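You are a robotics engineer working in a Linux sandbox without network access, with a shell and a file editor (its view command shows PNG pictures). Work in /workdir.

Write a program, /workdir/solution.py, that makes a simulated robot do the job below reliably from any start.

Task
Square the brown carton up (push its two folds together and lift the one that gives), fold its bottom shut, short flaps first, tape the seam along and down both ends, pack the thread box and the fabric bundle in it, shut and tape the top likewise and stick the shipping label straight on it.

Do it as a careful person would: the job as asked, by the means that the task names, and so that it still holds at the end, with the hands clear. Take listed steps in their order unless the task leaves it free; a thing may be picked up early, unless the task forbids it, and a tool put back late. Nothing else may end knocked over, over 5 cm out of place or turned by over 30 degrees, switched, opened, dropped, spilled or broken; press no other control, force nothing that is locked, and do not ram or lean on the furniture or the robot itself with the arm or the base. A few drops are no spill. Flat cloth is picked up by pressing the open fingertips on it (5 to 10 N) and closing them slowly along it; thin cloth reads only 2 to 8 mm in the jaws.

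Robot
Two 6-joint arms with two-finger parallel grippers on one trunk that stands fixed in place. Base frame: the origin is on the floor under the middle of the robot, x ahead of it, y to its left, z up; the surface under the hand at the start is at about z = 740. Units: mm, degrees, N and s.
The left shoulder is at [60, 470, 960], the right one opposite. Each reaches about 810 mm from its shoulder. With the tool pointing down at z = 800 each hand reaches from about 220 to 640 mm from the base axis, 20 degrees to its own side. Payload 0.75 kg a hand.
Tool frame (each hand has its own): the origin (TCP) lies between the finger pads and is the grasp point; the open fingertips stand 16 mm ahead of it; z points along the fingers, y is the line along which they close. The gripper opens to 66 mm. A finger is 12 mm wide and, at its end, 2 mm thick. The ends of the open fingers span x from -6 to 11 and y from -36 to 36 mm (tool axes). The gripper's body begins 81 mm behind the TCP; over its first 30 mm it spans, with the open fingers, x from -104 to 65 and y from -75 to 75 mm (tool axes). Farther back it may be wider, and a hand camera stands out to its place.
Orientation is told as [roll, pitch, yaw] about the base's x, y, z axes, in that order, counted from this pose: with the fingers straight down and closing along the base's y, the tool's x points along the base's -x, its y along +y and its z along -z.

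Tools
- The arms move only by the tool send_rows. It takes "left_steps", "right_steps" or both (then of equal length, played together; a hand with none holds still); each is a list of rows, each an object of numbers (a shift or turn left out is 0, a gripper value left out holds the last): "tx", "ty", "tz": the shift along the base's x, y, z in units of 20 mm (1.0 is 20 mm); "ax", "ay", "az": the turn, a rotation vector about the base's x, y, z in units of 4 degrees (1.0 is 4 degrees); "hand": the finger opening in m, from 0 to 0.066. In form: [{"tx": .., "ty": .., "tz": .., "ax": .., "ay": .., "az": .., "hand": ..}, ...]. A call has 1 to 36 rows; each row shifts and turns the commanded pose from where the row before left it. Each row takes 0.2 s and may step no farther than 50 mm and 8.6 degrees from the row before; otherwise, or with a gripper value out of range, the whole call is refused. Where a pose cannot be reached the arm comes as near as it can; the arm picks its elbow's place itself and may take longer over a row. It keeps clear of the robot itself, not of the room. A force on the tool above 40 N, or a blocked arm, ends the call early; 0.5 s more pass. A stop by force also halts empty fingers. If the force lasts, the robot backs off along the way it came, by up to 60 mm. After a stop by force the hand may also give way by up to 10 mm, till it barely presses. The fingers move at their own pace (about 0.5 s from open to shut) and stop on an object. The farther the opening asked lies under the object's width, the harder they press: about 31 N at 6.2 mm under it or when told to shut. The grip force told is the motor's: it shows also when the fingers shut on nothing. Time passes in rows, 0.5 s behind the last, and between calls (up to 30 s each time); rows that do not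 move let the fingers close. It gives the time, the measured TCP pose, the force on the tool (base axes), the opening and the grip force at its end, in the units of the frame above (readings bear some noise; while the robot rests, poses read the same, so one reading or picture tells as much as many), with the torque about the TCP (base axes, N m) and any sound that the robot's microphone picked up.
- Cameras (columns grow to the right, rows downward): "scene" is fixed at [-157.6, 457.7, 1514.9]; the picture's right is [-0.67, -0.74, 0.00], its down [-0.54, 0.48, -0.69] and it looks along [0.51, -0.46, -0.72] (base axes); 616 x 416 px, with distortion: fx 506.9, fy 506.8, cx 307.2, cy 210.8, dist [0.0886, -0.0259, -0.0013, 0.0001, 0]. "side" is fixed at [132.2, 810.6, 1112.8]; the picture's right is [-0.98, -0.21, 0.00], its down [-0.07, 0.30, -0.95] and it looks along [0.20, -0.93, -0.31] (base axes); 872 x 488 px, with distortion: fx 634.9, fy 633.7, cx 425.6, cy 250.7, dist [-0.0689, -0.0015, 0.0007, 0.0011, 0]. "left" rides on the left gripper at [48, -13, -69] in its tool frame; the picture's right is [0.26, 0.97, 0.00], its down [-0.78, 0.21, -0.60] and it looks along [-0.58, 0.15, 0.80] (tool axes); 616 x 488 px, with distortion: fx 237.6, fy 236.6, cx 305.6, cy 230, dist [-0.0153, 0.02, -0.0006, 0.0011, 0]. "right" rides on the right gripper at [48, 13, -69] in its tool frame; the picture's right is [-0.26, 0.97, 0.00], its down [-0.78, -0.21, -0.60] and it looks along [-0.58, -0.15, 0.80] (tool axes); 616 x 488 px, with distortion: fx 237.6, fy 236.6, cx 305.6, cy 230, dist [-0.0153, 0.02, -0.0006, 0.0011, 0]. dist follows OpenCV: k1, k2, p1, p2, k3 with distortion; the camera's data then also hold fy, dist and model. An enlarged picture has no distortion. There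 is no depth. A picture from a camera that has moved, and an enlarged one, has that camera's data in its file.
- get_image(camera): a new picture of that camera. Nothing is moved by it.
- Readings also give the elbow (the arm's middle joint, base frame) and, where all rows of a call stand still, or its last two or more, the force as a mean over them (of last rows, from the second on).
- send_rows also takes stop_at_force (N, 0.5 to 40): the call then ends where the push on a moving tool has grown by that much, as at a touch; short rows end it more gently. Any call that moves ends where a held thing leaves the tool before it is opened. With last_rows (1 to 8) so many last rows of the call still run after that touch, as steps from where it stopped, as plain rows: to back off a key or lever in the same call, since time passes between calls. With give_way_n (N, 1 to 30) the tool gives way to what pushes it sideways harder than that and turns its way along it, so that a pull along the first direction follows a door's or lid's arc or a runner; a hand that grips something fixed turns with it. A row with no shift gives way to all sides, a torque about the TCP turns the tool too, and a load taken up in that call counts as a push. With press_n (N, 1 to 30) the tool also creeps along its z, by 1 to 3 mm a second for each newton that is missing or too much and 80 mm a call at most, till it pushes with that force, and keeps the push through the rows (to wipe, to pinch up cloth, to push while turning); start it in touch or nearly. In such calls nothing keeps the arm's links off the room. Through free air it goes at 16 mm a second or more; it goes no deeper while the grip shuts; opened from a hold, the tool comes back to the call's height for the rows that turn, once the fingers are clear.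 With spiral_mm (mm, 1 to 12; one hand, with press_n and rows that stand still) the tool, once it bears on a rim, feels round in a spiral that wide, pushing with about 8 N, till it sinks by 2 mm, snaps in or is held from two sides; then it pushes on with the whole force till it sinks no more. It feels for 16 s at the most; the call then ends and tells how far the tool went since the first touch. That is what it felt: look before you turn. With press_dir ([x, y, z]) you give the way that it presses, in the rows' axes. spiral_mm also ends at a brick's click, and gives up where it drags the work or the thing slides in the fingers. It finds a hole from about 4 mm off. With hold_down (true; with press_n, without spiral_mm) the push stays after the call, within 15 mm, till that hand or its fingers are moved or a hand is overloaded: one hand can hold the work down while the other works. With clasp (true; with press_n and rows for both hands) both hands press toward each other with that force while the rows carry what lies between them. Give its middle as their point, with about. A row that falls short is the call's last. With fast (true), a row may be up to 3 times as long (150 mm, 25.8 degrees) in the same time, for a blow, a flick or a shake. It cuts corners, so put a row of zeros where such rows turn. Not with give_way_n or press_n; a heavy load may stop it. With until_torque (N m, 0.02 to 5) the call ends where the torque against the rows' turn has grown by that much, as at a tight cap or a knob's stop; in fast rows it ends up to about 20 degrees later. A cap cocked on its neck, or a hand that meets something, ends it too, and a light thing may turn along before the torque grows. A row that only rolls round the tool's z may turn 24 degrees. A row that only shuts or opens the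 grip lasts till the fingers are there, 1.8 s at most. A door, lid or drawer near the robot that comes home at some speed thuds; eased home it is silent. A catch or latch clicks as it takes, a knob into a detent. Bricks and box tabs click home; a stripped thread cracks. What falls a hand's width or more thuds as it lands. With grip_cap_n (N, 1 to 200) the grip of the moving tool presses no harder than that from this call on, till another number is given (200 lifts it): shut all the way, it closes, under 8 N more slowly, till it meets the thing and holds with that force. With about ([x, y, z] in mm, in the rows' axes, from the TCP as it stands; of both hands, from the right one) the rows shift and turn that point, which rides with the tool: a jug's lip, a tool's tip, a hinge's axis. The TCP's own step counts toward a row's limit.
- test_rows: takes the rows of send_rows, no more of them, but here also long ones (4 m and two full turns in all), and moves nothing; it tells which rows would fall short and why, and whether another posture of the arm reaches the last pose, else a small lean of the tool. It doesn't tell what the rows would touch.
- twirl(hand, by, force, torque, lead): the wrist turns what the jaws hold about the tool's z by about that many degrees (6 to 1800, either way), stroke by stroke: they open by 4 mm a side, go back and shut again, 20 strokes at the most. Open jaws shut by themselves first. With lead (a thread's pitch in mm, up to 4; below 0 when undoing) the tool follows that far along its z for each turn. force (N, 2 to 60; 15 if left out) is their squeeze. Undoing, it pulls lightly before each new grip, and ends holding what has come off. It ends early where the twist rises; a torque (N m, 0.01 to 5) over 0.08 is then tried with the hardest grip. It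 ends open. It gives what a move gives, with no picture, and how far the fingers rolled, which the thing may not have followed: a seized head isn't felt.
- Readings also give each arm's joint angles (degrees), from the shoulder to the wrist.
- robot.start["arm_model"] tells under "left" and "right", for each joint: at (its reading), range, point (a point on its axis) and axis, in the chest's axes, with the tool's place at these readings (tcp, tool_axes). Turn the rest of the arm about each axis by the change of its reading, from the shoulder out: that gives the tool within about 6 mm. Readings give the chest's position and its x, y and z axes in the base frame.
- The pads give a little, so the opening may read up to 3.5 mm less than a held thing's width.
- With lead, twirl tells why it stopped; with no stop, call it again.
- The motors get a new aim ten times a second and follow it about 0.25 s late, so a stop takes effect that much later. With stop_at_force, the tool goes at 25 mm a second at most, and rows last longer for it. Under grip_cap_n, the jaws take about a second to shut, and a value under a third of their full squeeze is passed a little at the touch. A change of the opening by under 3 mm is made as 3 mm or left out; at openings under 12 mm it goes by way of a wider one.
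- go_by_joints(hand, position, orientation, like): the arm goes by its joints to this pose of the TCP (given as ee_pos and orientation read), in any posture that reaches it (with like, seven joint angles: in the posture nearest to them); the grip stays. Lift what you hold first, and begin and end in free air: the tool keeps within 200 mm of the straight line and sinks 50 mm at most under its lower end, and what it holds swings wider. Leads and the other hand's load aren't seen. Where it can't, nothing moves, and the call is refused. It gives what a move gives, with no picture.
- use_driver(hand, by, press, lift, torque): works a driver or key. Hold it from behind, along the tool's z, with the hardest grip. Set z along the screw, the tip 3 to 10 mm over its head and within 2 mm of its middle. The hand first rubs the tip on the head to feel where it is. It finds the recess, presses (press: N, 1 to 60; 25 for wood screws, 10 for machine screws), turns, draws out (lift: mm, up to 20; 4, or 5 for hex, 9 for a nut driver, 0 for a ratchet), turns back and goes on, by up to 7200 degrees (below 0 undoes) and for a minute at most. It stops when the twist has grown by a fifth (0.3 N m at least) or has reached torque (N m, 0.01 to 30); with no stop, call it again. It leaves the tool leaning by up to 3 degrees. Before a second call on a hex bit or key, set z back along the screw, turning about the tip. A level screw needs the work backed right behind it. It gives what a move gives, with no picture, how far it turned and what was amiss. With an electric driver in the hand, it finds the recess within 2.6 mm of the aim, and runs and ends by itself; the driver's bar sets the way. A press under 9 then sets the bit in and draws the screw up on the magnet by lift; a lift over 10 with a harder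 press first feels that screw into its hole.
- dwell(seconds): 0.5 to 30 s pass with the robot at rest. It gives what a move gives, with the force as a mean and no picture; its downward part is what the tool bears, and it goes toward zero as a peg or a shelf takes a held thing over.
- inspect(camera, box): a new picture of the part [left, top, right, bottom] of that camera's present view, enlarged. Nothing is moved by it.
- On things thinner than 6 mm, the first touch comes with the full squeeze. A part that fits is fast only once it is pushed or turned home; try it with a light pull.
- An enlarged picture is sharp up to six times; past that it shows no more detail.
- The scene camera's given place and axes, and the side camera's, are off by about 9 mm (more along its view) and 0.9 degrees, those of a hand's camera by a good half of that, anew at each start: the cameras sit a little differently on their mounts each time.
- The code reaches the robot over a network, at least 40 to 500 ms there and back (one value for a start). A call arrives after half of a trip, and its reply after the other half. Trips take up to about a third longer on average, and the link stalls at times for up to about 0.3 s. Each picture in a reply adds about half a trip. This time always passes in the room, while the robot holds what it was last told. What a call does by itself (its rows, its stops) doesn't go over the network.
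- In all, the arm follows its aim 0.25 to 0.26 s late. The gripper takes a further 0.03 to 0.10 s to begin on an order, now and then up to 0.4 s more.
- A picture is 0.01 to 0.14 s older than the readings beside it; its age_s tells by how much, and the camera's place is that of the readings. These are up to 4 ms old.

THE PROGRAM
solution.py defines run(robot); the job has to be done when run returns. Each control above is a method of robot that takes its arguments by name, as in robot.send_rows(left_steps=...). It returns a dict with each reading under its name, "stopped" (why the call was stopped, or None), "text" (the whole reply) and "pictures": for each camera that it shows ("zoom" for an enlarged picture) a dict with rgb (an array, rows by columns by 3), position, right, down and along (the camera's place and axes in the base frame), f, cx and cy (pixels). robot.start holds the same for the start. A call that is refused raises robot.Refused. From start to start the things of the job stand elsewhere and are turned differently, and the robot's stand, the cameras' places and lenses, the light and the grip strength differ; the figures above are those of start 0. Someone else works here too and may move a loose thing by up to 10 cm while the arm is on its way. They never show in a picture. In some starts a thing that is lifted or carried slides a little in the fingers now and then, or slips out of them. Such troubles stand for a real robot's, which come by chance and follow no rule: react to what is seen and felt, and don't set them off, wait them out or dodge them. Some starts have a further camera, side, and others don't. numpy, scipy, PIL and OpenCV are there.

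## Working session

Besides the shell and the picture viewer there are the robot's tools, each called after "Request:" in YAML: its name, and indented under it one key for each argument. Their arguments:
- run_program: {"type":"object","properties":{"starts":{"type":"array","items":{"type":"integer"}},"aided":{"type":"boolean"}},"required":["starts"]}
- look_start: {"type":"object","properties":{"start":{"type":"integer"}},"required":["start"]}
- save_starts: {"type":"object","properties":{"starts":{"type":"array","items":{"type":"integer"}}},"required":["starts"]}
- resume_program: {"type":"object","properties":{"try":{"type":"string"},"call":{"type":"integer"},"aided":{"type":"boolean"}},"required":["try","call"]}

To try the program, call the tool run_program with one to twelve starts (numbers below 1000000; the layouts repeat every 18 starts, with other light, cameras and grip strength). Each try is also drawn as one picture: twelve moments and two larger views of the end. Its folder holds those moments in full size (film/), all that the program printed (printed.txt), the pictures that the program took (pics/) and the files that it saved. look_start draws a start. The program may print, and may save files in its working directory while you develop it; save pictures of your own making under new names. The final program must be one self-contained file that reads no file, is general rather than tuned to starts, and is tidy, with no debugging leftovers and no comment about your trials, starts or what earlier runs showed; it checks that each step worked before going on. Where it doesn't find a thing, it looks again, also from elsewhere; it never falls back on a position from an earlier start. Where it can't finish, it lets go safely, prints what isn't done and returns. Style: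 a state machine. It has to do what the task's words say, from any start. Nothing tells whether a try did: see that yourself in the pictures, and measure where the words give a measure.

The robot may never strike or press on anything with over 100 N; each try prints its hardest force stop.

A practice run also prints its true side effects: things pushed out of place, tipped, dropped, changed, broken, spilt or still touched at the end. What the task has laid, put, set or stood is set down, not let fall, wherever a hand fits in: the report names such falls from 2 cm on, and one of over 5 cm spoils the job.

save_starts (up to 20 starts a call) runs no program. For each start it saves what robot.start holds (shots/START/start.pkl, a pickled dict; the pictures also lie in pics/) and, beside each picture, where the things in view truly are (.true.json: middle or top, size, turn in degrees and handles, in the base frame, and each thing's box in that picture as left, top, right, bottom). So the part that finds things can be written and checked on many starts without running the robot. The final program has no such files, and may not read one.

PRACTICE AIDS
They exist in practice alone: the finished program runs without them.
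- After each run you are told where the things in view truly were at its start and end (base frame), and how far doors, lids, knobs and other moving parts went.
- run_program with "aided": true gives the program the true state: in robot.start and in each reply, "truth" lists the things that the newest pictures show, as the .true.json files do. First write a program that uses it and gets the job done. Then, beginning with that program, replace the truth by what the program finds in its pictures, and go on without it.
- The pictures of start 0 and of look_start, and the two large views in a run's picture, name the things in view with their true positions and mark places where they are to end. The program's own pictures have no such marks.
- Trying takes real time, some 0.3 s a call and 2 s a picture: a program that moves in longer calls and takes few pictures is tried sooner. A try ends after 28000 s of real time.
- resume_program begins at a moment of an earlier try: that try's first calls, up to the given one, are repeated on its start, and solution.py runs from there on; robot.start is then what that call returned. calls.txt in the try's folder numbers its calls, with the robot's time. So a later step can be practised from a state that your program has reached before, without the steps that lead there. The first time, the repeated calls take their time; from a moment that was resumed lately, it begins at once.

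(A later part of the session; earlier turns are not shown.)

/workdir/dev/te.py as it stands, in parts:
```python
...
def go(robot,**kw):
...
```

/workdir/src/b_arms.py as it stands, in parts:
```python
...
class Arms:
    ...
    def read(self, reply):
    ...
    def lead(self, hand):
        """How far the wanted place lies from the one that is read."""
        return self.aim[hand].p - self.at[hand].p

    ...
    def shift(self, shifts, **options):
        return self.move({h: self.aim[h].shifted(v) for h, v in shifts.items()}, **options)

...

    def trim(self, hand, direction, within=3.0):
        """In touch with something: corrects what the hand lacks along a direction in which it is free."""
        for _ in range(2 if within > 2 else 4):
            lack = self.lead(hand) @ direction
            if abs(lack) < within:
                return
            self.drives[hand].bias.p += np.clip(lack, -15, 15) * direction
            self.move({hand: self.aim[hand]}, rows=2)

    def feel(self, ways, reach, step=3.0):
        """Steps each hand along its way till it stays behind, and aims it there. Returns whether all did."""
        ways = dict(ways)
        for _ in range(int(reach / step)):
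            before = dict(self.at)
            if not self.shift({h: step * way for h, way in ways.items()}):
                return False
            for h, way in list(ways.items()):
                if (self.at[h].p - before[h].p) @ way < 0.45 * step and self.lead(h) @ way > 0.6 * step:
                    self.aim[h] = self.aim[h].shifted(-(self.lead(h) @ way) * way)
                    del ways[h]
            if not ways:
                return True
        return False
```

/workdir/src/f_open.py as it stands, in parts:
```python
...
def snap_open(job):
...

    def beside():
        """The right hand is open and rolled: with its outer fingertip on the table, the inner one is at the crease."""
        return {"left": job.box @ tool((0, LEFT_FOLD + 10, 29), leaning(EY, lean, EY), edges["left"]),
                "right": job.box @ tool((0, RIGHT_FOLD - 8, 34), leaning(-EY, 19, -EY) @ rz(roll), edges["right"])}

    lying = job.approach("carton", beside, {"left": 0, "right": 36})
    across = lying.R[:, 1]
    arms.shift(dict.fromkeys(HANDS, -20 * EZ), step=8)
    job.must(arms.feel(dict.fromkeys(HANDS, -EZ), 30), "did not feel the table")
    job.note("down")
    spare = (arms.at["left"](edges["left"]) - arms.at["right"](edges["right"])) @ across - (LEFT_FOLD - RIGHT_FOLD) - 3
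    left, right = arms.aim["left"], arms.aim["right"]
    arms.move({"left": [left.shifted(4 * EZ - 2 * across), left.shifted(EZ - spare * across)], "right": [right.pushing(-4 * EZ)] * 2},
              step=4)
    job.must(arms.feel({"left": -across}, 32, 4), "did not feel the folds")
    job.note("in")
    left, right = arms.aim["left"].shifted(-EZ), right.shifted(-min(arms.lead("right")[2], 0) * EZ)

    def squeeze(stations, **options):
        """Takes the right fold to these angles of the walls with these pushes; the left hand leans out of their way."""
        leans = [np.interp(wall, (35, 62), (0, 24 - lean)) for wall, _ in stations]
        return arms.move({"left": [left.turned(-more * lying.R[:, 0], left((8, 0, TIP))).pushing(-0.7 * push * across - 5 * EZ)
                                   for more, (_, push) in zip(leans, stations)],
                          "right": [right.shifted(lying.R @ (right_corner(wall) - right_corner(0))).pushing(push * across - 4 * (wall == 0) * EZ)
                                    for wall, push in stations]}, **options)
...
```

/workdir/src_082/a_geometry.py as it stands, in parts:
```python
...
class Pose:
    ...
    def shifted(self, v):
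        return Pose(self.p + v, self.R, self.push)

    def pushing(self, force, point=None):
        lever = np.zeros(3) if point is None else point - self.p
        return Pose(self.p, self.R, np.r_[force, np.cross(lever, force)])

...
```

Request:
run_program:
  starts: [17,19,21,23,24,25]
  aided: true

```text
start 17: the program ran to its end; ended at 71 s after 40 calls; force stops 0; side effects: none; picture: runs/083_start17/film.png
truly, at the start (base frame, mm): brown carton middle [445.0, 10.0, 742.0], turned -90.0 degrees; thread box middle [356.0, 289.0, 762.0], turned 165.0 degrees; brown carton inside top [400.0, 10.0, 818.0], turned -90.0 degrees; fabric bundle middle [565.0, -490.0, 759.0], turned 2.0 degrees; shipping label middle [585.0, 275.0, 815.0], turned -90.0 degrees; brown carton back bottom flap middle [356.0, -140.0, 751.0], turned to 0.0 degrees (shut 90.0, open 0.0); brown carton left bottom flap middle [360.0, 40.0, 748.0], turned to 0.0 degrees (shut 90.0, open 0.0); brown carton right bottom flap middle [360.0, -170.0, 744.0], turned to -0.0 degrees (shut 90.0, open 0.0); brown carton front bottom flap middle [356.0, 10.0, 742.0], turned to 0.0 degrees (shut 90.0, open 0.0); brown carton left wall middle [445.0, 40.0, 748.0], turned to 2.0 degrees (shut 90.0, open 0.0); brown carton back wall middle [445.0, -140.0, 751.0], turned to 178.0 degrees (shut 90.0, open 0.0); brown carton right wall middle [445.0, -170.0, 744.0], turned to 2.0 degrees (shut 90.0, open 0.0); brown carton left top flap middle [530.0, 40.0, 748.0], turned to 0.0 degrees (shut 90.0, open 0.0); brown carton front top flap middle [534.0, 10.0, 742.0], turned to 0.0 degrees (shut 90.0, open 0.0); brown carton back top flap middle [534.0, -140.0, 751.0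], turned to 0.0 degrees (shut 90.0, open 0.0); label feeder middle [611.0, 275.0, 777.0], turned -90.0 degrees
truly, at the end (base frame, mm): brown carton middle [431.0, 13.0, 742.0], turned -90.0 degrees; thread box middle [356.0, 289.0, 762.0], turned 165.0 degrees; brown carton inside top [386.0, 13.0, 818.0], turned -90.0 degrees; fabric bundle middle [565.0, -490.0, 759.0], turned 2.0 degrees; shipping label middle [585.0, 275.0, 815.0], turned -90.0 degrees; brown carton back bottom flap middle [343.0, -129.0, 795.0], turned to 0.0 degrees (shut 90.0, open 0.0); brown carton left bottom flap middle [346.0, 47.0, 770.0], turned to 0.0 degrees (shut 90.0, open 0.0); brown carton back wall middle [432.0, -128.0, 795.0], turned to 160.7 degrees (shut 90.0, open 0.0); brown carton right bottom flap middle [347.0, -164.0, 767.0], turned to 0.0 degrees (shut 90.0, open 0.0); brown carton left wall middle [430.0, 48.0, 770.0], turned to 19.3 degrees (shut 90.0, open 0.0); brown carton right wall middle [432.0, -164.0, 767.0], turned to 19.3 degrees (shut 90.0, open 0.0); brown carton front bottom flap middle [342.0, 12.0, 742.0], turned to 0.1 degrees (shut 90.0, open 0.0); brown carton back top flap middle [521.0, -128.0, 795.0], turned to 0.0 degrees (shut 90.0, open 0.0); brown carton left top flap middle [515.0, 48.0, 770.0], turned to 0.0 degrees (shut 90.0, open 0.0)
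truly, parts that move: brown carton back bottom flap turns from 90 (shut) to 0 (open) degrees: 0 at the start, 0 to 0 on the way, 0 at the end; brown carton left bottom flap turns from 90 (shut) to 0 (open) degrees: 0 at the start, 0 to 0 on the way, 0 at the end; brown carton right bottom flap turns from 90 (shut) to 0 (open) degrees: -0 at the start, -0 to -0 on the way, 0 at the end; brown carton front bottom flap turns from 90 (shut) to 0 (open) degrees: 0 at the start, 0 to 0.1 on the way, 0.1 at the end; brown carton left wall turns from 90 (shut) to 0 (open) degrees: 2 at the start, 2 to 63.7 on the way, 19.3 at the end; brown carton back wall turns from 90 (shut) to 0 (open) degrees: 178 at the start, 116.3 to 178 on the way, 160.7 at the end; brown carton right wall turns from 90 (shut) to 0 (open) degrees: 2 at the start, 2 to 63.7 on the way, 19.3 at the end; brown carton left top flap turns from 90 (shut) to 0 (open) degrees: 0 at the start, 0 to 0 on the way, 0 at the end

start 19: the program ran to its end; ended at 66 s after 42 calls; force stops 0; side effects: none; picture: runs/083_start19/film.png
truly, at the start (base frame, mm): brown carton middle [485.0, -9.0, 742.0], turned -106.0 degrees; thread box middle [454.0, 324.0, 762.0], turned 162.0 degrees; brown carton inside top [442.0, 4.0, 818.0], turned -106.0 degrees; fabric bundle middle [552.0, -442.0, 759.0], turned -10.0 degrees; shipping label middle [647.0, 343.0, 815.0], turned -94.0 degrees; brown carton back bottom flap middle [357.0, -127.0, 751.0], turned to 0.0 degrees (shut 90.0, open 0.0); brown carton right bottom flap middle [353.0, -157.0, 744.0], turned to -0.0 degrees (shut 90.0, open 0.0); brown carton back wall middle [443.0, -153.0, 751.0], turned to 178.0 degrees (shut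 90.0, open 0.0); brown carton front bottom flap middle [400.0, 16.0, 742.0], turned to 0.0 degrees (shut 90.0, open 0.0); brown carton left bottom flap middle [412.0, 44.0, 748.0], turned to 0.0 degrees (shut 90.0, open 0.0); brown carton left wall middle [494.0, 20.0, 748.0], turned to 2.0 degrees (shut 90.0, open 0.0); brown carton back top flap middle [528.0, -178.0, 751.0], turned to 0.0 degrees (shut 90.0, open 0.0); brown carton front top flap middle [570.0, -34.0, 742.0], turned to 0.0 degrees (shut 90.0, open 0.0); brown carton left top flap middle [575.0, -4.0, 748.0], turned to 0.0 degrees (shut 90.0, open 0.0); red tape gun middle [596.0, -310.0, 769.0], turned 0.0 degrees
truly, at the end (base frame, mm): brown carton middle [441.0, 11.0, 742.0], turned -93.0 degrees; thread box middle [454.0, 324.0, 762.0], turned 162.0 degrees; brown carton inside top [396.0, 14.0, 818.0], turned -93.0 degrees; fabric bundle middle [552.0, -442.0, 759.0], turned -10.0 degrees; shipping label middle [647.0, 343.0, 815.0], turned -94.0 degrees; brown carton back bottom flap middle [344.0, -123.0, 802.0], turned to 0.0 degrees (shut 90.0, open 0.0); brown carton back wall middle [433.0, -128.0, 802.0], turned to 158.1 degrees (shut 90.0, open 0.0); brown carton left bottom flap middle [358.0, 52.0, 773.0], turned to 0.0 degrees (shut 90.0, open 0.0); brown carton right bottom flap middle [346.0, -159.0, 770.0], turned to 0.1 degrees (shut 90.0, open 0.0); brown carton left wall middle [443.0, 47.0, 773.0], turned to 21.9 degrees (shut 90.0, open 0.0); brown carton front bottom flap middle [352.0, 16.0, 742.0], turned to 0.1 degrees (shut 90.0, open 0.0); brown carton back top flap middle [522.0, -133.0, 802.0], turned to 0.0 degrees (shut 90.0, open 0.0); brown carton right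 top flap middle [516.0, -169.0, 770.0], turned to 0.0 degrees (shut 90.0, open 0.0); brown carton left top flap middle [528.0, 42.0, 773.0], turned to 0.0 degrees (shut 90.0, open 0.0)
truly, parts that move: brown carton back bottom flap turns from 90 (shut) to 0 (open) degrees: 0 at the start, 0 to 0 on the way, 0 at the end; brown carton right bottom flap turns from 90 (shut) to 0 (open) degrees: -0 at the start, -0 to 0.1 on the way, 0.1 at the end; brown carton back wall turns from 90 (shut) to 0 (open) degrees: 178 at the start, 112.9 to 178 on the way, 158.1 at the end; brown carton front bottom flap turns from 90 (shut) to 0 (open) degrees: 0 at the start, 0 to 0.1 on the way, 0.1 at the end; brown carton left bottom flap turns from 90 (shut) to 0 (open) degrees: 0 at the start, 0 to 0 on the way, 0 at the end; brown carton left wall turns from 90 (shut) to 0 (open) degrees: 2 at the start, 2 to 67.1 on the way, 21.9 at the end; brown carton back top flap turns from 90 (shut) to 0 (open) degrees: 0 at the start, 0 to 0 on the way, 0 at the end; brown carton front top flap turns from 90 (shut) to 0 (open) degrees: 0 at the start, 0 to 0 on the way, 0 at the end

start 21: the program ran to its end; ended at 141 s after 80 calls; force stops 0; side effects: none; picture: runs/083_start21/film.png
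truly, at the start (base frame, mm): brown carton middle [362.0, -12.0, 742.0], turned -86.0 degrees; thread box middle [416.0, 289.0, 762.0], turned -97.0 degrees; brown carton inside top [318.0, -15.0, 818.0], turned -86.0 degrees; fabric bundle middle [650.0, -484.0, 759.0], turned 5.0 degrees; shipping label middle [605.0, 284.0, 815.0], turned -114.0 degrees; brown carton back wall middle [372.0, -162.0, 751.0], turned to 178.0 degrees (shut 90.0, open 0.0); brown carton back bottom flap middle [283.0, -167.0, 751.0], turned to 0.0 degrees (shut 90.0, open 0.0); brown carton right wall middle [373.0, -192.0, 744.0], turned to 2.0 degrees (shut 90.0, open 0.0); brown carton right bottom flap middle [289.0, -197.0, 744.0], turned to -0.0 degrees (shut 90.0, open 0.0); brown carton back top flap middle [460.0, -156.0, 751.0], turned to 0.0 degrees (shut 90.0, open 0.0); brown carton front bottom flap middle [273.0, -18.0, 742.0], turned to 0.0 degrees (shut 90.0, open 0.0); brown carton left wall middle [360.0, 18.0, 748.0], turned to 2.0 degrees (shut 90.0, open 0.0); brown carton right top flap middle [458.0, -186.0, 744.0], turned to -0.0 degrees (shut 90.0, open 0.0); brown carton left bottom flap middle [275.0, 13.0, 748.0], turned to 0.0 degrees (shut 90.0, open 0.0); brown carton front top flap middle [451.0, -6.0, 742.0], turned to 0.0 degrees (shut 90.0, open 0.0); brown carton left top flap middle [445.0, 23.0, 748.0], turned to 0.0 degrees (shut 90.0, open 0.0)
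truly, at the end (base frame, mm): brown carton middle [426.0, 9.0, 742.0], turned -88.0 degrees; thread box middle [416.0, 289.0, 762.0], turned -97.0 degrees; brown carton inside top [381.0, 7.0, 818.0], turned -88.0 degrees; fabric bundle middle [650.0, -484.0, 759.0], turned 5.0 degrees; shipping label middle [605.0, 284.0, 815.0], turned -114.0 degrees; brown carton back bottom flap middle [343.0, -135.0, 798.0], turned to 0.0 degrees (shut 90.0, open 0.0); brown carton back wall middle [432.0, -131.0, 798.0], turned to 159.5 degrees (shut 90.0, open 0.0); brown carton left bottom flap middle [340.0, 41.0, 772.0], turned to 0.0 degrees (shut 90.0, open 0.0); brown carton right bottom flap middle [348.0, -170.0, 768.0], turned to 0.1 degrees (shut 90.0, open 0.0); brown carton left wall middle [425.0, 45.0, 772.0], turned to 20.5 degrees (shut 90.0, open 0.0); brown carton right wall middle [433.0, -167.0, 768.0], turned to 20.5 degrees (shut 90.0, open 0.0); brown carton front bottom flap middle [337.0, 6.0, 742.0], turned to 0.1 degrees (shut 90.0, open 0.0); brown carton back top flap middle [520.0, -127.0, 798.0], turned to 0.0 degrees (shut 90.0, open 0.0); brown carton left top flap middle [509.0, 48.0, 772.0], turned to 0.0 degrees (shut 90.0, open 0.0); brown carton right top flap middle [518.0, -163.0, 768.0], turned to 0.0 degrees (shut 90.0, open 0.0)
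truly, parts that move: brown carton back wall turns from 90 (shut) to 0 (open) degrees: 178 at the start, 114.4 to 178 on the way, 159.5 at the end; brown carton back bottom flap turns from 90 (shut) to 0 (open) degrees: 0 at the start, 0 to 0 on the way, 0 at the end; brown carton right wall turns from 90 (shut) to 0 (open) degrees: 2 at the start, 2 to 65.6 on the way, 20.5 at the end; brown carton right bottom flap turns from 90 (shut) to 0 (open) degrees: -0 at the start, -0 to 0.1 on the way, 0.1 at the end; brown carton back top flap turns from 90 (shut) to 0 (open) degrees: 0 at the start, 0 to 0 on the way, 0 at the end; brown carton front bottom flap turns from 90 (shut) to 0 (open) degrees: 0 at the start, 0 to 0.1 on the way, 0.1 at the end; brown carton left wall turns from 90 (shut) to 0 (open) degrees: 2 at the start, 2 to 65.6 on the way, 20.5 at the end; brown carton right top flap turns from 90 (shut) to 0 (open) degrees: -0 at the start, -0 to -0 on the way, 0 at the end

start 23: the program ran to its end; ended at 113 s after 66 calls; force stops 1, the hardest at 40 N; side effects: none; picture: runs/083_start23/film.png
truly, at the start (base frame, mm): brown carton middle [397.0, 39.0, 742.0], turned -74.0 degrees; thread box middle [403.0, 295.0, 762.0], turned -28.0 degrees; brown carton inside top [354.0, 27.0, 818.0], turned -74.0 degrees; fabric bundle middle [568.0, -511.0, 759.0], turned -1.0 degrees; shipping label middle [677.0, 245.0, 815.0], turned -60.0 degrees; brown carton back bottom flap middle [352.0, -129.0, 751.0], turned to 0.0 degrees (shut 90.0, open 0.0); brown carton right bottom flap middle [363.0, -157.0, 744.0], turned to -0.0 degrees (shut 90.0, open 0.0); brown carton back wall middle [437.0, -106.0, 751.0], turned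 to 178.0 degrees (shut 90.0, open 0.0); brown carton right wall middle [445.0, -135.0, 744.0], turned to 2.0 degrees (shut 90.0, open 0.0); brown carton left wall middle [389.0, 68.0, 748.0], turned to 2.0 degrees (shut 90.0, open 0.0); brown carton left bottom flap middle [307.0, 45.0, 748.0], turned to 0.0 degrees (shut 90.0, open 0.0); brown carton front bottom flap middle [311.0, 15.0, 742.0], turned to 0.0 degrees (shut 90.0, open 0.0); brown carton back top flap middle [523.0, -82.0, 751.0], turned to 0.0 degrees (shut 90.0, open 0.0); brown carton left top flap middle [470.0, 91.0, 748.0], turned to 0.0 degrees (shut 90.0, open 0.0); brown carton right top flap middle [527.0, -112.0, 744.0], turned to -0.0 degrees (shut 90.0, open 0.0); red tape gun middle [453.0, -343.0, 769.0], turned 15.0 degrees
truly, at the end (base frame, mm): brown carton middle [435.0, 6.0, 742.0], turned -90.0 degrees; thread box middle [403.0, 295.0, 762.0], turned -28.0 degrees; brown carton inside top [390.0, 6.0, 818.0], turned -90.0 degrees; fabric bundle middle [568.0, -511.0, 759.0], turned -1.0 degrees; shipping label middle [677.0, 245.0, 815.0], turned -60.0 degrees; brown carton back bottom flap middle [345.0, -133.0, 801.0], turned to 0.0 degrees (shut 90.0, open 0.0); brown carton back wall middle [434.0, -134.0, 801.0], turned to 158.2 degrees (shut 90.0, open 0.0); brown carton right bottom flap middle [349.0, -169.0, 770.0], turned to 0.0 degrees (shut 90.0, open 0.0); brown carton left bottom flap middle [350.0, 42.0, 773.0], turned to 0.0 degrees (shut 90.0, open 0.0); brown carton right wall middle [434.0, -170.0, 770.0], turned to 21.8 degrees (shut 90.0, open 0.0); brown carton left wall middle [435.0, 42.0, 773.0], turned to 21.8 degrees (shut 90.0, open 0.0); brown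 carton back top flap middle [523.0, -134.0, 801.0], turned to 0.0 degrees (shut 90.0, open 0.0); brown carton front bottom flap middle [346.0, 6.0, 742.0], turned to 0.1 degrees (shut 90.0, open 0.0); brown carton right top flap middle [519.0, -170.0, 770.0], turned to -0.0 degrees (shut 90.0, open 0.0); brown carton left top flap middle [520.0, 41.0, 773.0], turned to 0.0 degrees (shut 90.0, open 0.0)
truly, parts that move: brown carton back bottom flap turns from 90 (shut) to 0 (open) degrees: 0 at the start, 0 to 0 on the way, 0 at the end; brown carton right bottom flap turns from 90 (shut) to 0 (open) degrees: -0 at the start, -0 to -0 on the way, 0 at the end; brown carton back wall turns from 90 (shut) to 0 (open) degrees: 178 at the start, 114.4 to 178 on the way, 158.2 at the end; brown carton right wall turns from 90 (shut) to 0 (open) degrees: 2 at the start, 2 to 65.6 on the way, 21.8 at the end; brown carton left wall turns from 90 (shut) to 0 (open) degrees: 2 at the start, 2 to 65.6 on the way, 21.8 at the end; brown carton left bottom flap turns from 90 (shut) to 0 (open) degrees: 0 at the start, 0 to 0 on the way, 0 at the end; brown carton front bottom flap turns from 90 (shut) to 0 (open) degrees: 0 at the start, 0 to 0.1 on the way, 0.1 at the end; brown carton back top flap turns from 90 (shut) to 0 (open) degrees: 0 at the start, 0 to 0 on the way, 0 at the end

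start 24: the program ran to its end; ended at 76 s after 43 calls; force stops 0; side effects: none; picture: runs/083_start24/film.png
truly, at the start (base frame, mm): brown carton middle [474.0, 30.0, 742.0], turned -80.0 degrees; thread box middle [564.0, 232.0, 762.0], turned -7.0 degrees; brown carton inside top [430.0, 22.0, 818.0], turned -80.0 degrees; fabric bundle middle [538.0, -492.0, 759.0], turned 11.0 degrees; shipping label middle [690.0, 297.0, 815.0], turned -93.0 degrees; brown carton back bottom flap middle [413.0, -134.0, 751.0], turned to 0.0 degrees (shut 90.0, open 0.0); brown carton right bottom flap middle [422.0, -162.0, 744.0], turned to -0.0 degrees (shut 90.0, open 0.0); brown carton left bottom flap middle [385.0, 44.0, 748.0], turned to 0.0 degrees (shut 90.0, open 0.0); brown carton back wall middle [501.0, -118.0, 751.0], turned to 178.0 degrees (shut 90.0, open 0.0); brown carton right wall middle [506.0, -148.0, 744.0], turned to 2.0 degrees (shut 90.0, open 0.0); brown carton front bottom flap middle [387.0, 14.0, 742.0], turned to 0.0 degrees (shut 90.0, open 0.0); brown carton left wall middle [469.0, 59.0, 748.0], turned to 2.0 degrees (shut 90.0, open 0.0); brown carton back top flap middle [588.0, -102.0, 751.0], turned to 0.0 degrees (shut 90.0, open 0.0); brown carton right top flap middle [590.0, -132.0, 744.0], turned to -0.0 degrees (shut 90.0, open 0.0); brown carton left top flap middle [553.0, 74.0, 748.0], turned to 0.0 degrees (shut 90.0, open 0.0); brown carton front top flap middle [562.0, 45.0, 742.0], turned to 0.0 degrees (shut 90.0, open 0.0)
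truly, at the end (base frame, mm): brown carton middle [430.0, 8.0, 742.0], turned -85.0 degrees; thread box middle [564.0, 232.0, 762.0], turned -7.0 degrees; brown carton inside top [385.0, 5.0, 818.0], turned -85.0 degrees; fabric bundle middle [538.0, -492.0, 759.0], turned 11.0 degrees; shipping label middle [690.0, 297.0, 815.0], turned -93.0 degrees; brown carton back bottom flap middle [352.0, -138.0, 801.0], turned to 0.0 degrees (shut 90.0, open 0.0); brown carton back wall middle [441.0, -131.0, 801.0], turned to 158.2 degrees (shut 90.0, open 0.0); brown carton left bottom flap middle [342.0, 37.0, 773.0], turned to 0.0 degrees (shut 90.0, open 0.0); brown carton right bottom flap middle [359.0, -173.0, 770.0], turned to -0.0 degrees (shut 90.0, open 0.0); brown carton left wall middle [427.0, 44.0, 773.0], turned to 21.8 degrees (shut 90.0, open 0.0); brown carton right wall middle [444.0, -167.0, 770.0], turned to 21.8 degrees (shut 90.0, open 0.0); brown carton front bottom flap middle [341.0, 1.0, 742.0], turned to 0.1 degrees (shut 90.0, open 0.0); brown carton back top flap middle [530.0, -123.0, 801.0], turned to 0.0 degrees (shut 90.0, open 0.0); brown carton left top flap middle [512.0, 51.0, 773.0], turned to 0.0 degrees (shut 90.0, open 0.0); brown carton right top flap middle [529.0, -160.0, 770.0], turned to -0.0 degrees (shut 90.0, open 0.0)
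truly, parts that move: brown carton back bottom flap turns from 90 (shut) to 0 (open) degrees: 0 at the start, 0 to 0 on the way, 0 at the end; brown carton right bottom flap turns from 90 (shut) to 0 (open) degrees: -0 at the start, -0 to -0 on the way, -0 at the end; brown carton left bottom flap turns from 90 (shut) to 0 (open) degrees: 0 at the start, 0 to 0 on the way, 0 at the end; brown carton back wall turns from 90 (shut) to 0 (open) degrees: 178 at the start, 114.1 to 178 on the way, 158.2 at the end; brown carton right wall turns from 90 (shut) to 0 (open) degrees: 2 at the start, 2 to 65.9 on the way, 21.8 at the end; brown carton front bottom flap turns from 90 (shut) to 0 (open) degrees: 0 at the start, 0 to 0.1 on the way, 0.1 at the end; brown carton left wall turns from 90 (shut) to 0 (open) degrees: 2 at the start, 2 to 65.9 on the way, 21.8 at the end; brown carton back top flap turns from 90 (shut) to 0 (open) degrees: 0 at the start, 0 to 0 on the way, 0 at the end

start 25: the program ran to its end; ended at 77 s after 42 calls; force stops 0; side effects: none; picture: runs/083_start25/film.png
truly, at the start (base frame, mm): brown carton middle [472.0, 78.0, 742.0], turned -89.0 degrees; thread box middle [398.0, 299.0, 762.0], turned -66.0 degrees; brown carton inside top [427.0, 77.0, 818.0], turned -89.0 degrees; fabric bundle middle [520.0, -457.0, 759.0], turned -173.0 degrees; shipping label middle [639.0, 310.0, 815.0], turned -102.0 degrees; brown carton left bottom flap middle [386.0, 106.0, 748.0], turned to 0.0 degrees (shut 90.0, open 0.0); brown carton front bottom flap middle [383.0, 76.0, 742.0], turned to 0.0 degrees (shut 90.0, open 0.0); brown carton left wall middle [471.0, 108.0, 748.0], turned to 2.0 degrees (shut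 90.0, open 0.0); brown carton left top flap middle [556.0, 109.0, 748.0], turned to 0.0 degrees (shut 90.0, open 0.0); brown carton front top flap middle [561.0, 79.0, 742.0], turned to 0.0 degrees (shut 90.0, open 0.0); brown carton back bottom flap middle [386.0, -74.0, 751.0], turned to 0.0 degrees (shut 90.0, open 0.0); brown carton right bottom flap middle [390.0, -104.0, 744.0], turned to -0.0 degrees (shut 90.0, open 0.0); brown carton back wall middle [474.0, -72.0, 751.0], turned to 178.0 degrees (shut 90.0, open 0.0); label feeder middle [664.0, 305.0, 777.0], turned -102.0 degrees; brown carton right wall middle [475.0, -103.0, 744.0], turned to 2.0 degrees (shut 90.0, open 0.0); brown carton back top flap middle [563.0, -71.0, 751.0], turned to 0.0 degrees (shut 90.0, open 0.0)
truly, at the end (base frame, mm): brown carton middle [434.0, 19.0, 742.0], turned -88.0 degrees; thread box middle [398.0, 299.0, 762.0], turned -66.0 degrees; brown carton inside top [389.0, 17.0, 818.0], turned -88.0 degrees; fabric bundle middle [520.0, -457.0, 759.0], turned -173.0 degrees; shipping label middle [639.0, 310.0, 815.0], turned -102.0 degrees; brown carton back bottom flap middle [350.0, -123.0, 802.0], turned to 0.0 degrees (shut 90.0, open 0.0); brown carton left bottom flap middle [347.0, 52.0, 774.0], turned to 0.0 degrees (shut 90.0, open 0.0); brown carton back wall middle [439.0, -120.0, 802.0], turned to 157.8 degrees (shut 90.0, open 0.0); brown carton right bottom flap middle [356.0, -159.0, 770.0], turned to 0.0 degrees (shut 90.0, open 0.0); brown carton left wall middle [432.0, 55.0, 774.0], turned to 22.2 degrees (shut 90.0, open 0.0); brown carton right wall middle [441.0, -156.0, 770.0], turned to 22.2 degrees (shut 90.0, open 0.0); brown carton front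 bottom flap middle [345.0, 15.0, 742.0], turned to 0.1 degrees (shut 90.0, open 0.0); brown carton back top flap middle [528.0, -116.0, 802.0], turned to 0.0 degrees (shut 90.0, open 0.0); brown carton left top flap middle [517.0, 59.0, 774.0], turned to 0.0 degrees (shut 90.0, open 0.0); brown carton right top flap middle [526.0, -152.0, 770.0], turned to -0.0 degrees (shut 90.0, open 0.0)
truly, parts that move: brown carton left bottom flap turns from 90 (shut) to 0 (open) degrees: 0 at the start, 0 to 0 on the way, 0 at the end; brown carton front bottom flap turns from 90 (shut) to 0 (open) degrees: 0 at the start, 0 to 0.1 on the way, 0.1 at the end; brown carton left wall turns from 90 (shut) to 0 (open) degrees: 2 at the start, 2 to 67.1 on the way, 22.2 at the end; brown carton left top flap turns from 90 (shut) to 0 (open) degrees: 0 at the start, 0 to 0 on the way, 0 at the end; brown carton front top flap turns from 90 (shut) to 0 (open) degrees: 0 at the start, 0 to 0.1 on the way, 0.1 at the end; brown carton back bottom flap turns from 90 (shut) to 0 (open) degrees: 0 at the start, 0 to 0 on the way, 0 at the end; brown carton right bottom flap turns from 90 (shut) to 0 (open) degrees: -0 at the start, -0 to -0 on the way, 0 at the end; brown carton back wall turns from 90 (shut) to 0 (open) degrees: 178 at the start, 112.9 to 178 on the way, 157.8 at the end
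```

```bash
cd /workdir/runs; for s in 21 23; do echo "--- $s"; grep -v '^   L\|approached\|pressed\|dragged' 083_start$s/log.txt | cut -c1-150; done; grep -h '  in#' 083_start*/log.txt
```

```text
--- 21
== look_at_carton # 0 t 0
== place_flat # 6 t 10
== look_at_carton # 14 t 27
== snap_open # 18 t 32
  down#30 | l tip 422 137 743 lead 2 -1 0 F -2 4 18 g0 | r tip 456 -252 753 lead -4 -5 0 F -5 -1 8 g36
  in#38 | l tip 425 103 744 lead 0 0 1 F -11 16 7 g0 | r tip 448 -255 751 lead 3 -3 2 F 2 2 6 g36
  snap#39 | l tip 417 87 747 lead 8 16 -3 F -2 2 -3 g0 | r tip 445 -228 773 lead 6 -29 -7 F 6 2 -7 g36
  35#40 | l tip 422 96 747 lead 3 7 -3 F -1 0 -2 g0 | r tip 447 -218 840 lead 4 -12 0 F 1 -2 -7 g36
  70#41 | l tip 421 97 745 lead 4 6 -1 F 9 -7 -1 g0 | r tip 444 -165 890 lead 5 -11 -2 F -11 -7 -1 g36
== look_at_carton # 43 t 74
== place_flat # 47 t 79
== look_at_carton # 54 t 95
== snap_open # 58 t 100
  down#66 | l tip 424 139 744 lead 3 0 0 F -4 4 10 g0 | r tip 452 -251 749 lead 1 -3 0 F -6 0 12 g36
  in#71 | l tip 429 116 744 lead -1 0 1 F -12 15 5 g0 | r tip 450 -252 749 lead 3 -2 0 F -6 0 12 g35
  snap#72 | l tip 430 116 744 lead -2 -1 0 F 1 21 -1 g0 | r tip 452 -250 759 lead 1 -3 2 F 2 -24 -7 g35
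  35#73 | l tip 429 117 744 lead -1 -1 0 F -8 13 9 g0 | r tip 450 -223 833 lead 2 -4 2 F -1 -6 -8 g36
  70#74 | l tip 426 115 745 lead 2 1 -1 F 12 -7 -4 g0 | r tip 449 -168 883 lead 2 -5 0 F -11 -10 0 g36
== look_at_carton # 76 t 134
== square_up # 80 t 140
STOPPED
--- 23
== look_at_carton # 0 t 0
   (no find)
== place_flat # 8 t 12
== look_at_carton # 16 t 28
== snap_open # 20 t 33
  !! 22 ['stopped in row 3 (right hand): the force on the tool passed its limit at 40 N (the reading']
  down#31 | l tip 440 137 743 lead -2 1 0 F -7 6 10 g0 | r tip 448 -255 747 lead 0 -1 0 F -5 2 22 g35
  in#35 | l tip 440 120 744 lead -3 0 0 F -11 11 5 g0 | r tip 448 -255 747 lead 1 -1 0 F -6 0 22 g36
  snap#36 | l tip 440 120 744 lead -3 -1 -1 F 8 9 -2 g0 | r tip 442 -254 749 lead 7 -2 10 F 7 -14 -7 g35
  35#37 | l tip 442 126 744 lead -5 -6 -1 F 2 7 -3 g0 | r tip 441 -236 819 lead 8 7 14 F -2 -11 -6 g36
  70#38 | l tip 441 126 744 lead -4 -7 -1 F 13 -2 -2 g0 | r tip 439 -232 820 lead 9 3 13 F -2 -7 -6 g36
== look_at_carton # 40 t 67
== snap_open # 44 t 73
  down#53 | l tip 437 134 743 lead 1 0 0 F -4 3 11 g0 | r tip 442 -258 746 lead 1 -1 0 F -2 -2 15 g35
  in#57 | l tip 441 116 744 lead -3 0 1 F -12 14 7 g0 | r tip 442 -258 746 lead 2 -1 0 F 2 0 11 g36
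  snap#58 | l tip 441 117 744 lead -2 -1 0 F 7 16 -1 g0 | r tip 441 -254 757 lead 2 -4 1 F 4 -24 -6 g35
  35#59 | l tip 440 118 743 lead -2 -2 0 F 9 0 -4 g0 | r tip 441 -227 829 lead 3 -4 3 F -2 -5 -8 g36
  70#60 | l tip 440 119 745 lead -2 -2 0 F 11 -2 -1 g0 | r tip 442 -170 879 lead 4 -7 0 F -13 -11 0 g36
== look_at_carton # 62 t 106
== square_up # 66 t 111
STOPPED
  in#31 | l tip 436 122 745 lead -2 0 1 F -10 10 4 g0 | r tip 448 -249 749 lead 4 -3 0 F 5 3 8 g36
  in#33 | l tip 452 116 745 lead -3 0 0 F -11 12 4 g0 | r tip 445 -256 746 lead 4 1 0 F -2 1 9 g36
  in#38 | l tip 425 103 744 lead 0 0 1 F -11 16 7 g0 | r tip 448 -255 751 lead 3 -3 2 F 2 2 6 g36
  in#71 | l tip 429 116 744 lead -1 0 1 F -12 15 5 g0 | r tip 450 -252 749 lead 3 -2 0 F -6 0 12 g35
  in#35 | l tip 440 120 744 lead -3 0 0 F -11 11 5 g0 | r tip 448 -255 747 lead 1 -1 0 F -6 0 22 g36
  in#57 | l tip 441 116 744 lead -3 0 1 F -12 14 7 g0 | r tip 442 -258 746 lead 2 -1 0 F 2 0 11 g36
  in#35 | l tip 426 116 745 lead -1 0 0 F -12 13 2 g0 | r tip 457 -255 744 lead 1 1 0 F 4 2 7 g36
  in#33 | l tip 437 127 747 lead -3 0 -1 F -12 13 4 g0 | r tip 463 -245 747 lead 1 0 0 F -1 -1 10 g36
```

```bash
cd /workdir && python3 - <<'E'
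f='src/f_open.py'; s=open(f).read()
s=s.replace('arms.shift(dict.fromkeys(HANDS, -20 * EZ), step=8)','arms.shift(dict.fromkeys(HANDS, -16 * EZ), step=8)')
s=s.replace('[right.pushing(-4 * EZ)] * 2','[right.pushing(-6 * EZ)] * 2')
s=s.replace('right.shifted(-min(arms.lead("right")[2], 0) * EZ)','right.shifted(-arms.lead("right")[2] * EZ)')
open(f,'w').write(s)
f='src/b_arms.py'; s=open(f).read()
a=s.index('    def trim('); b=s.index('    def feel(')
open(f,'w').write(s[:a]+s[b:])
E
grep -n 'trim' src/*.py; python3 dev/t4.py q | tail -1; cat > solution.py <<'E'
exec(open('/workdir/dev/ex.py').read())
def run(robot): go(robot,limit=4,seconds=1700,shots=('wiped','cut'))
E
```

```text
None []
```

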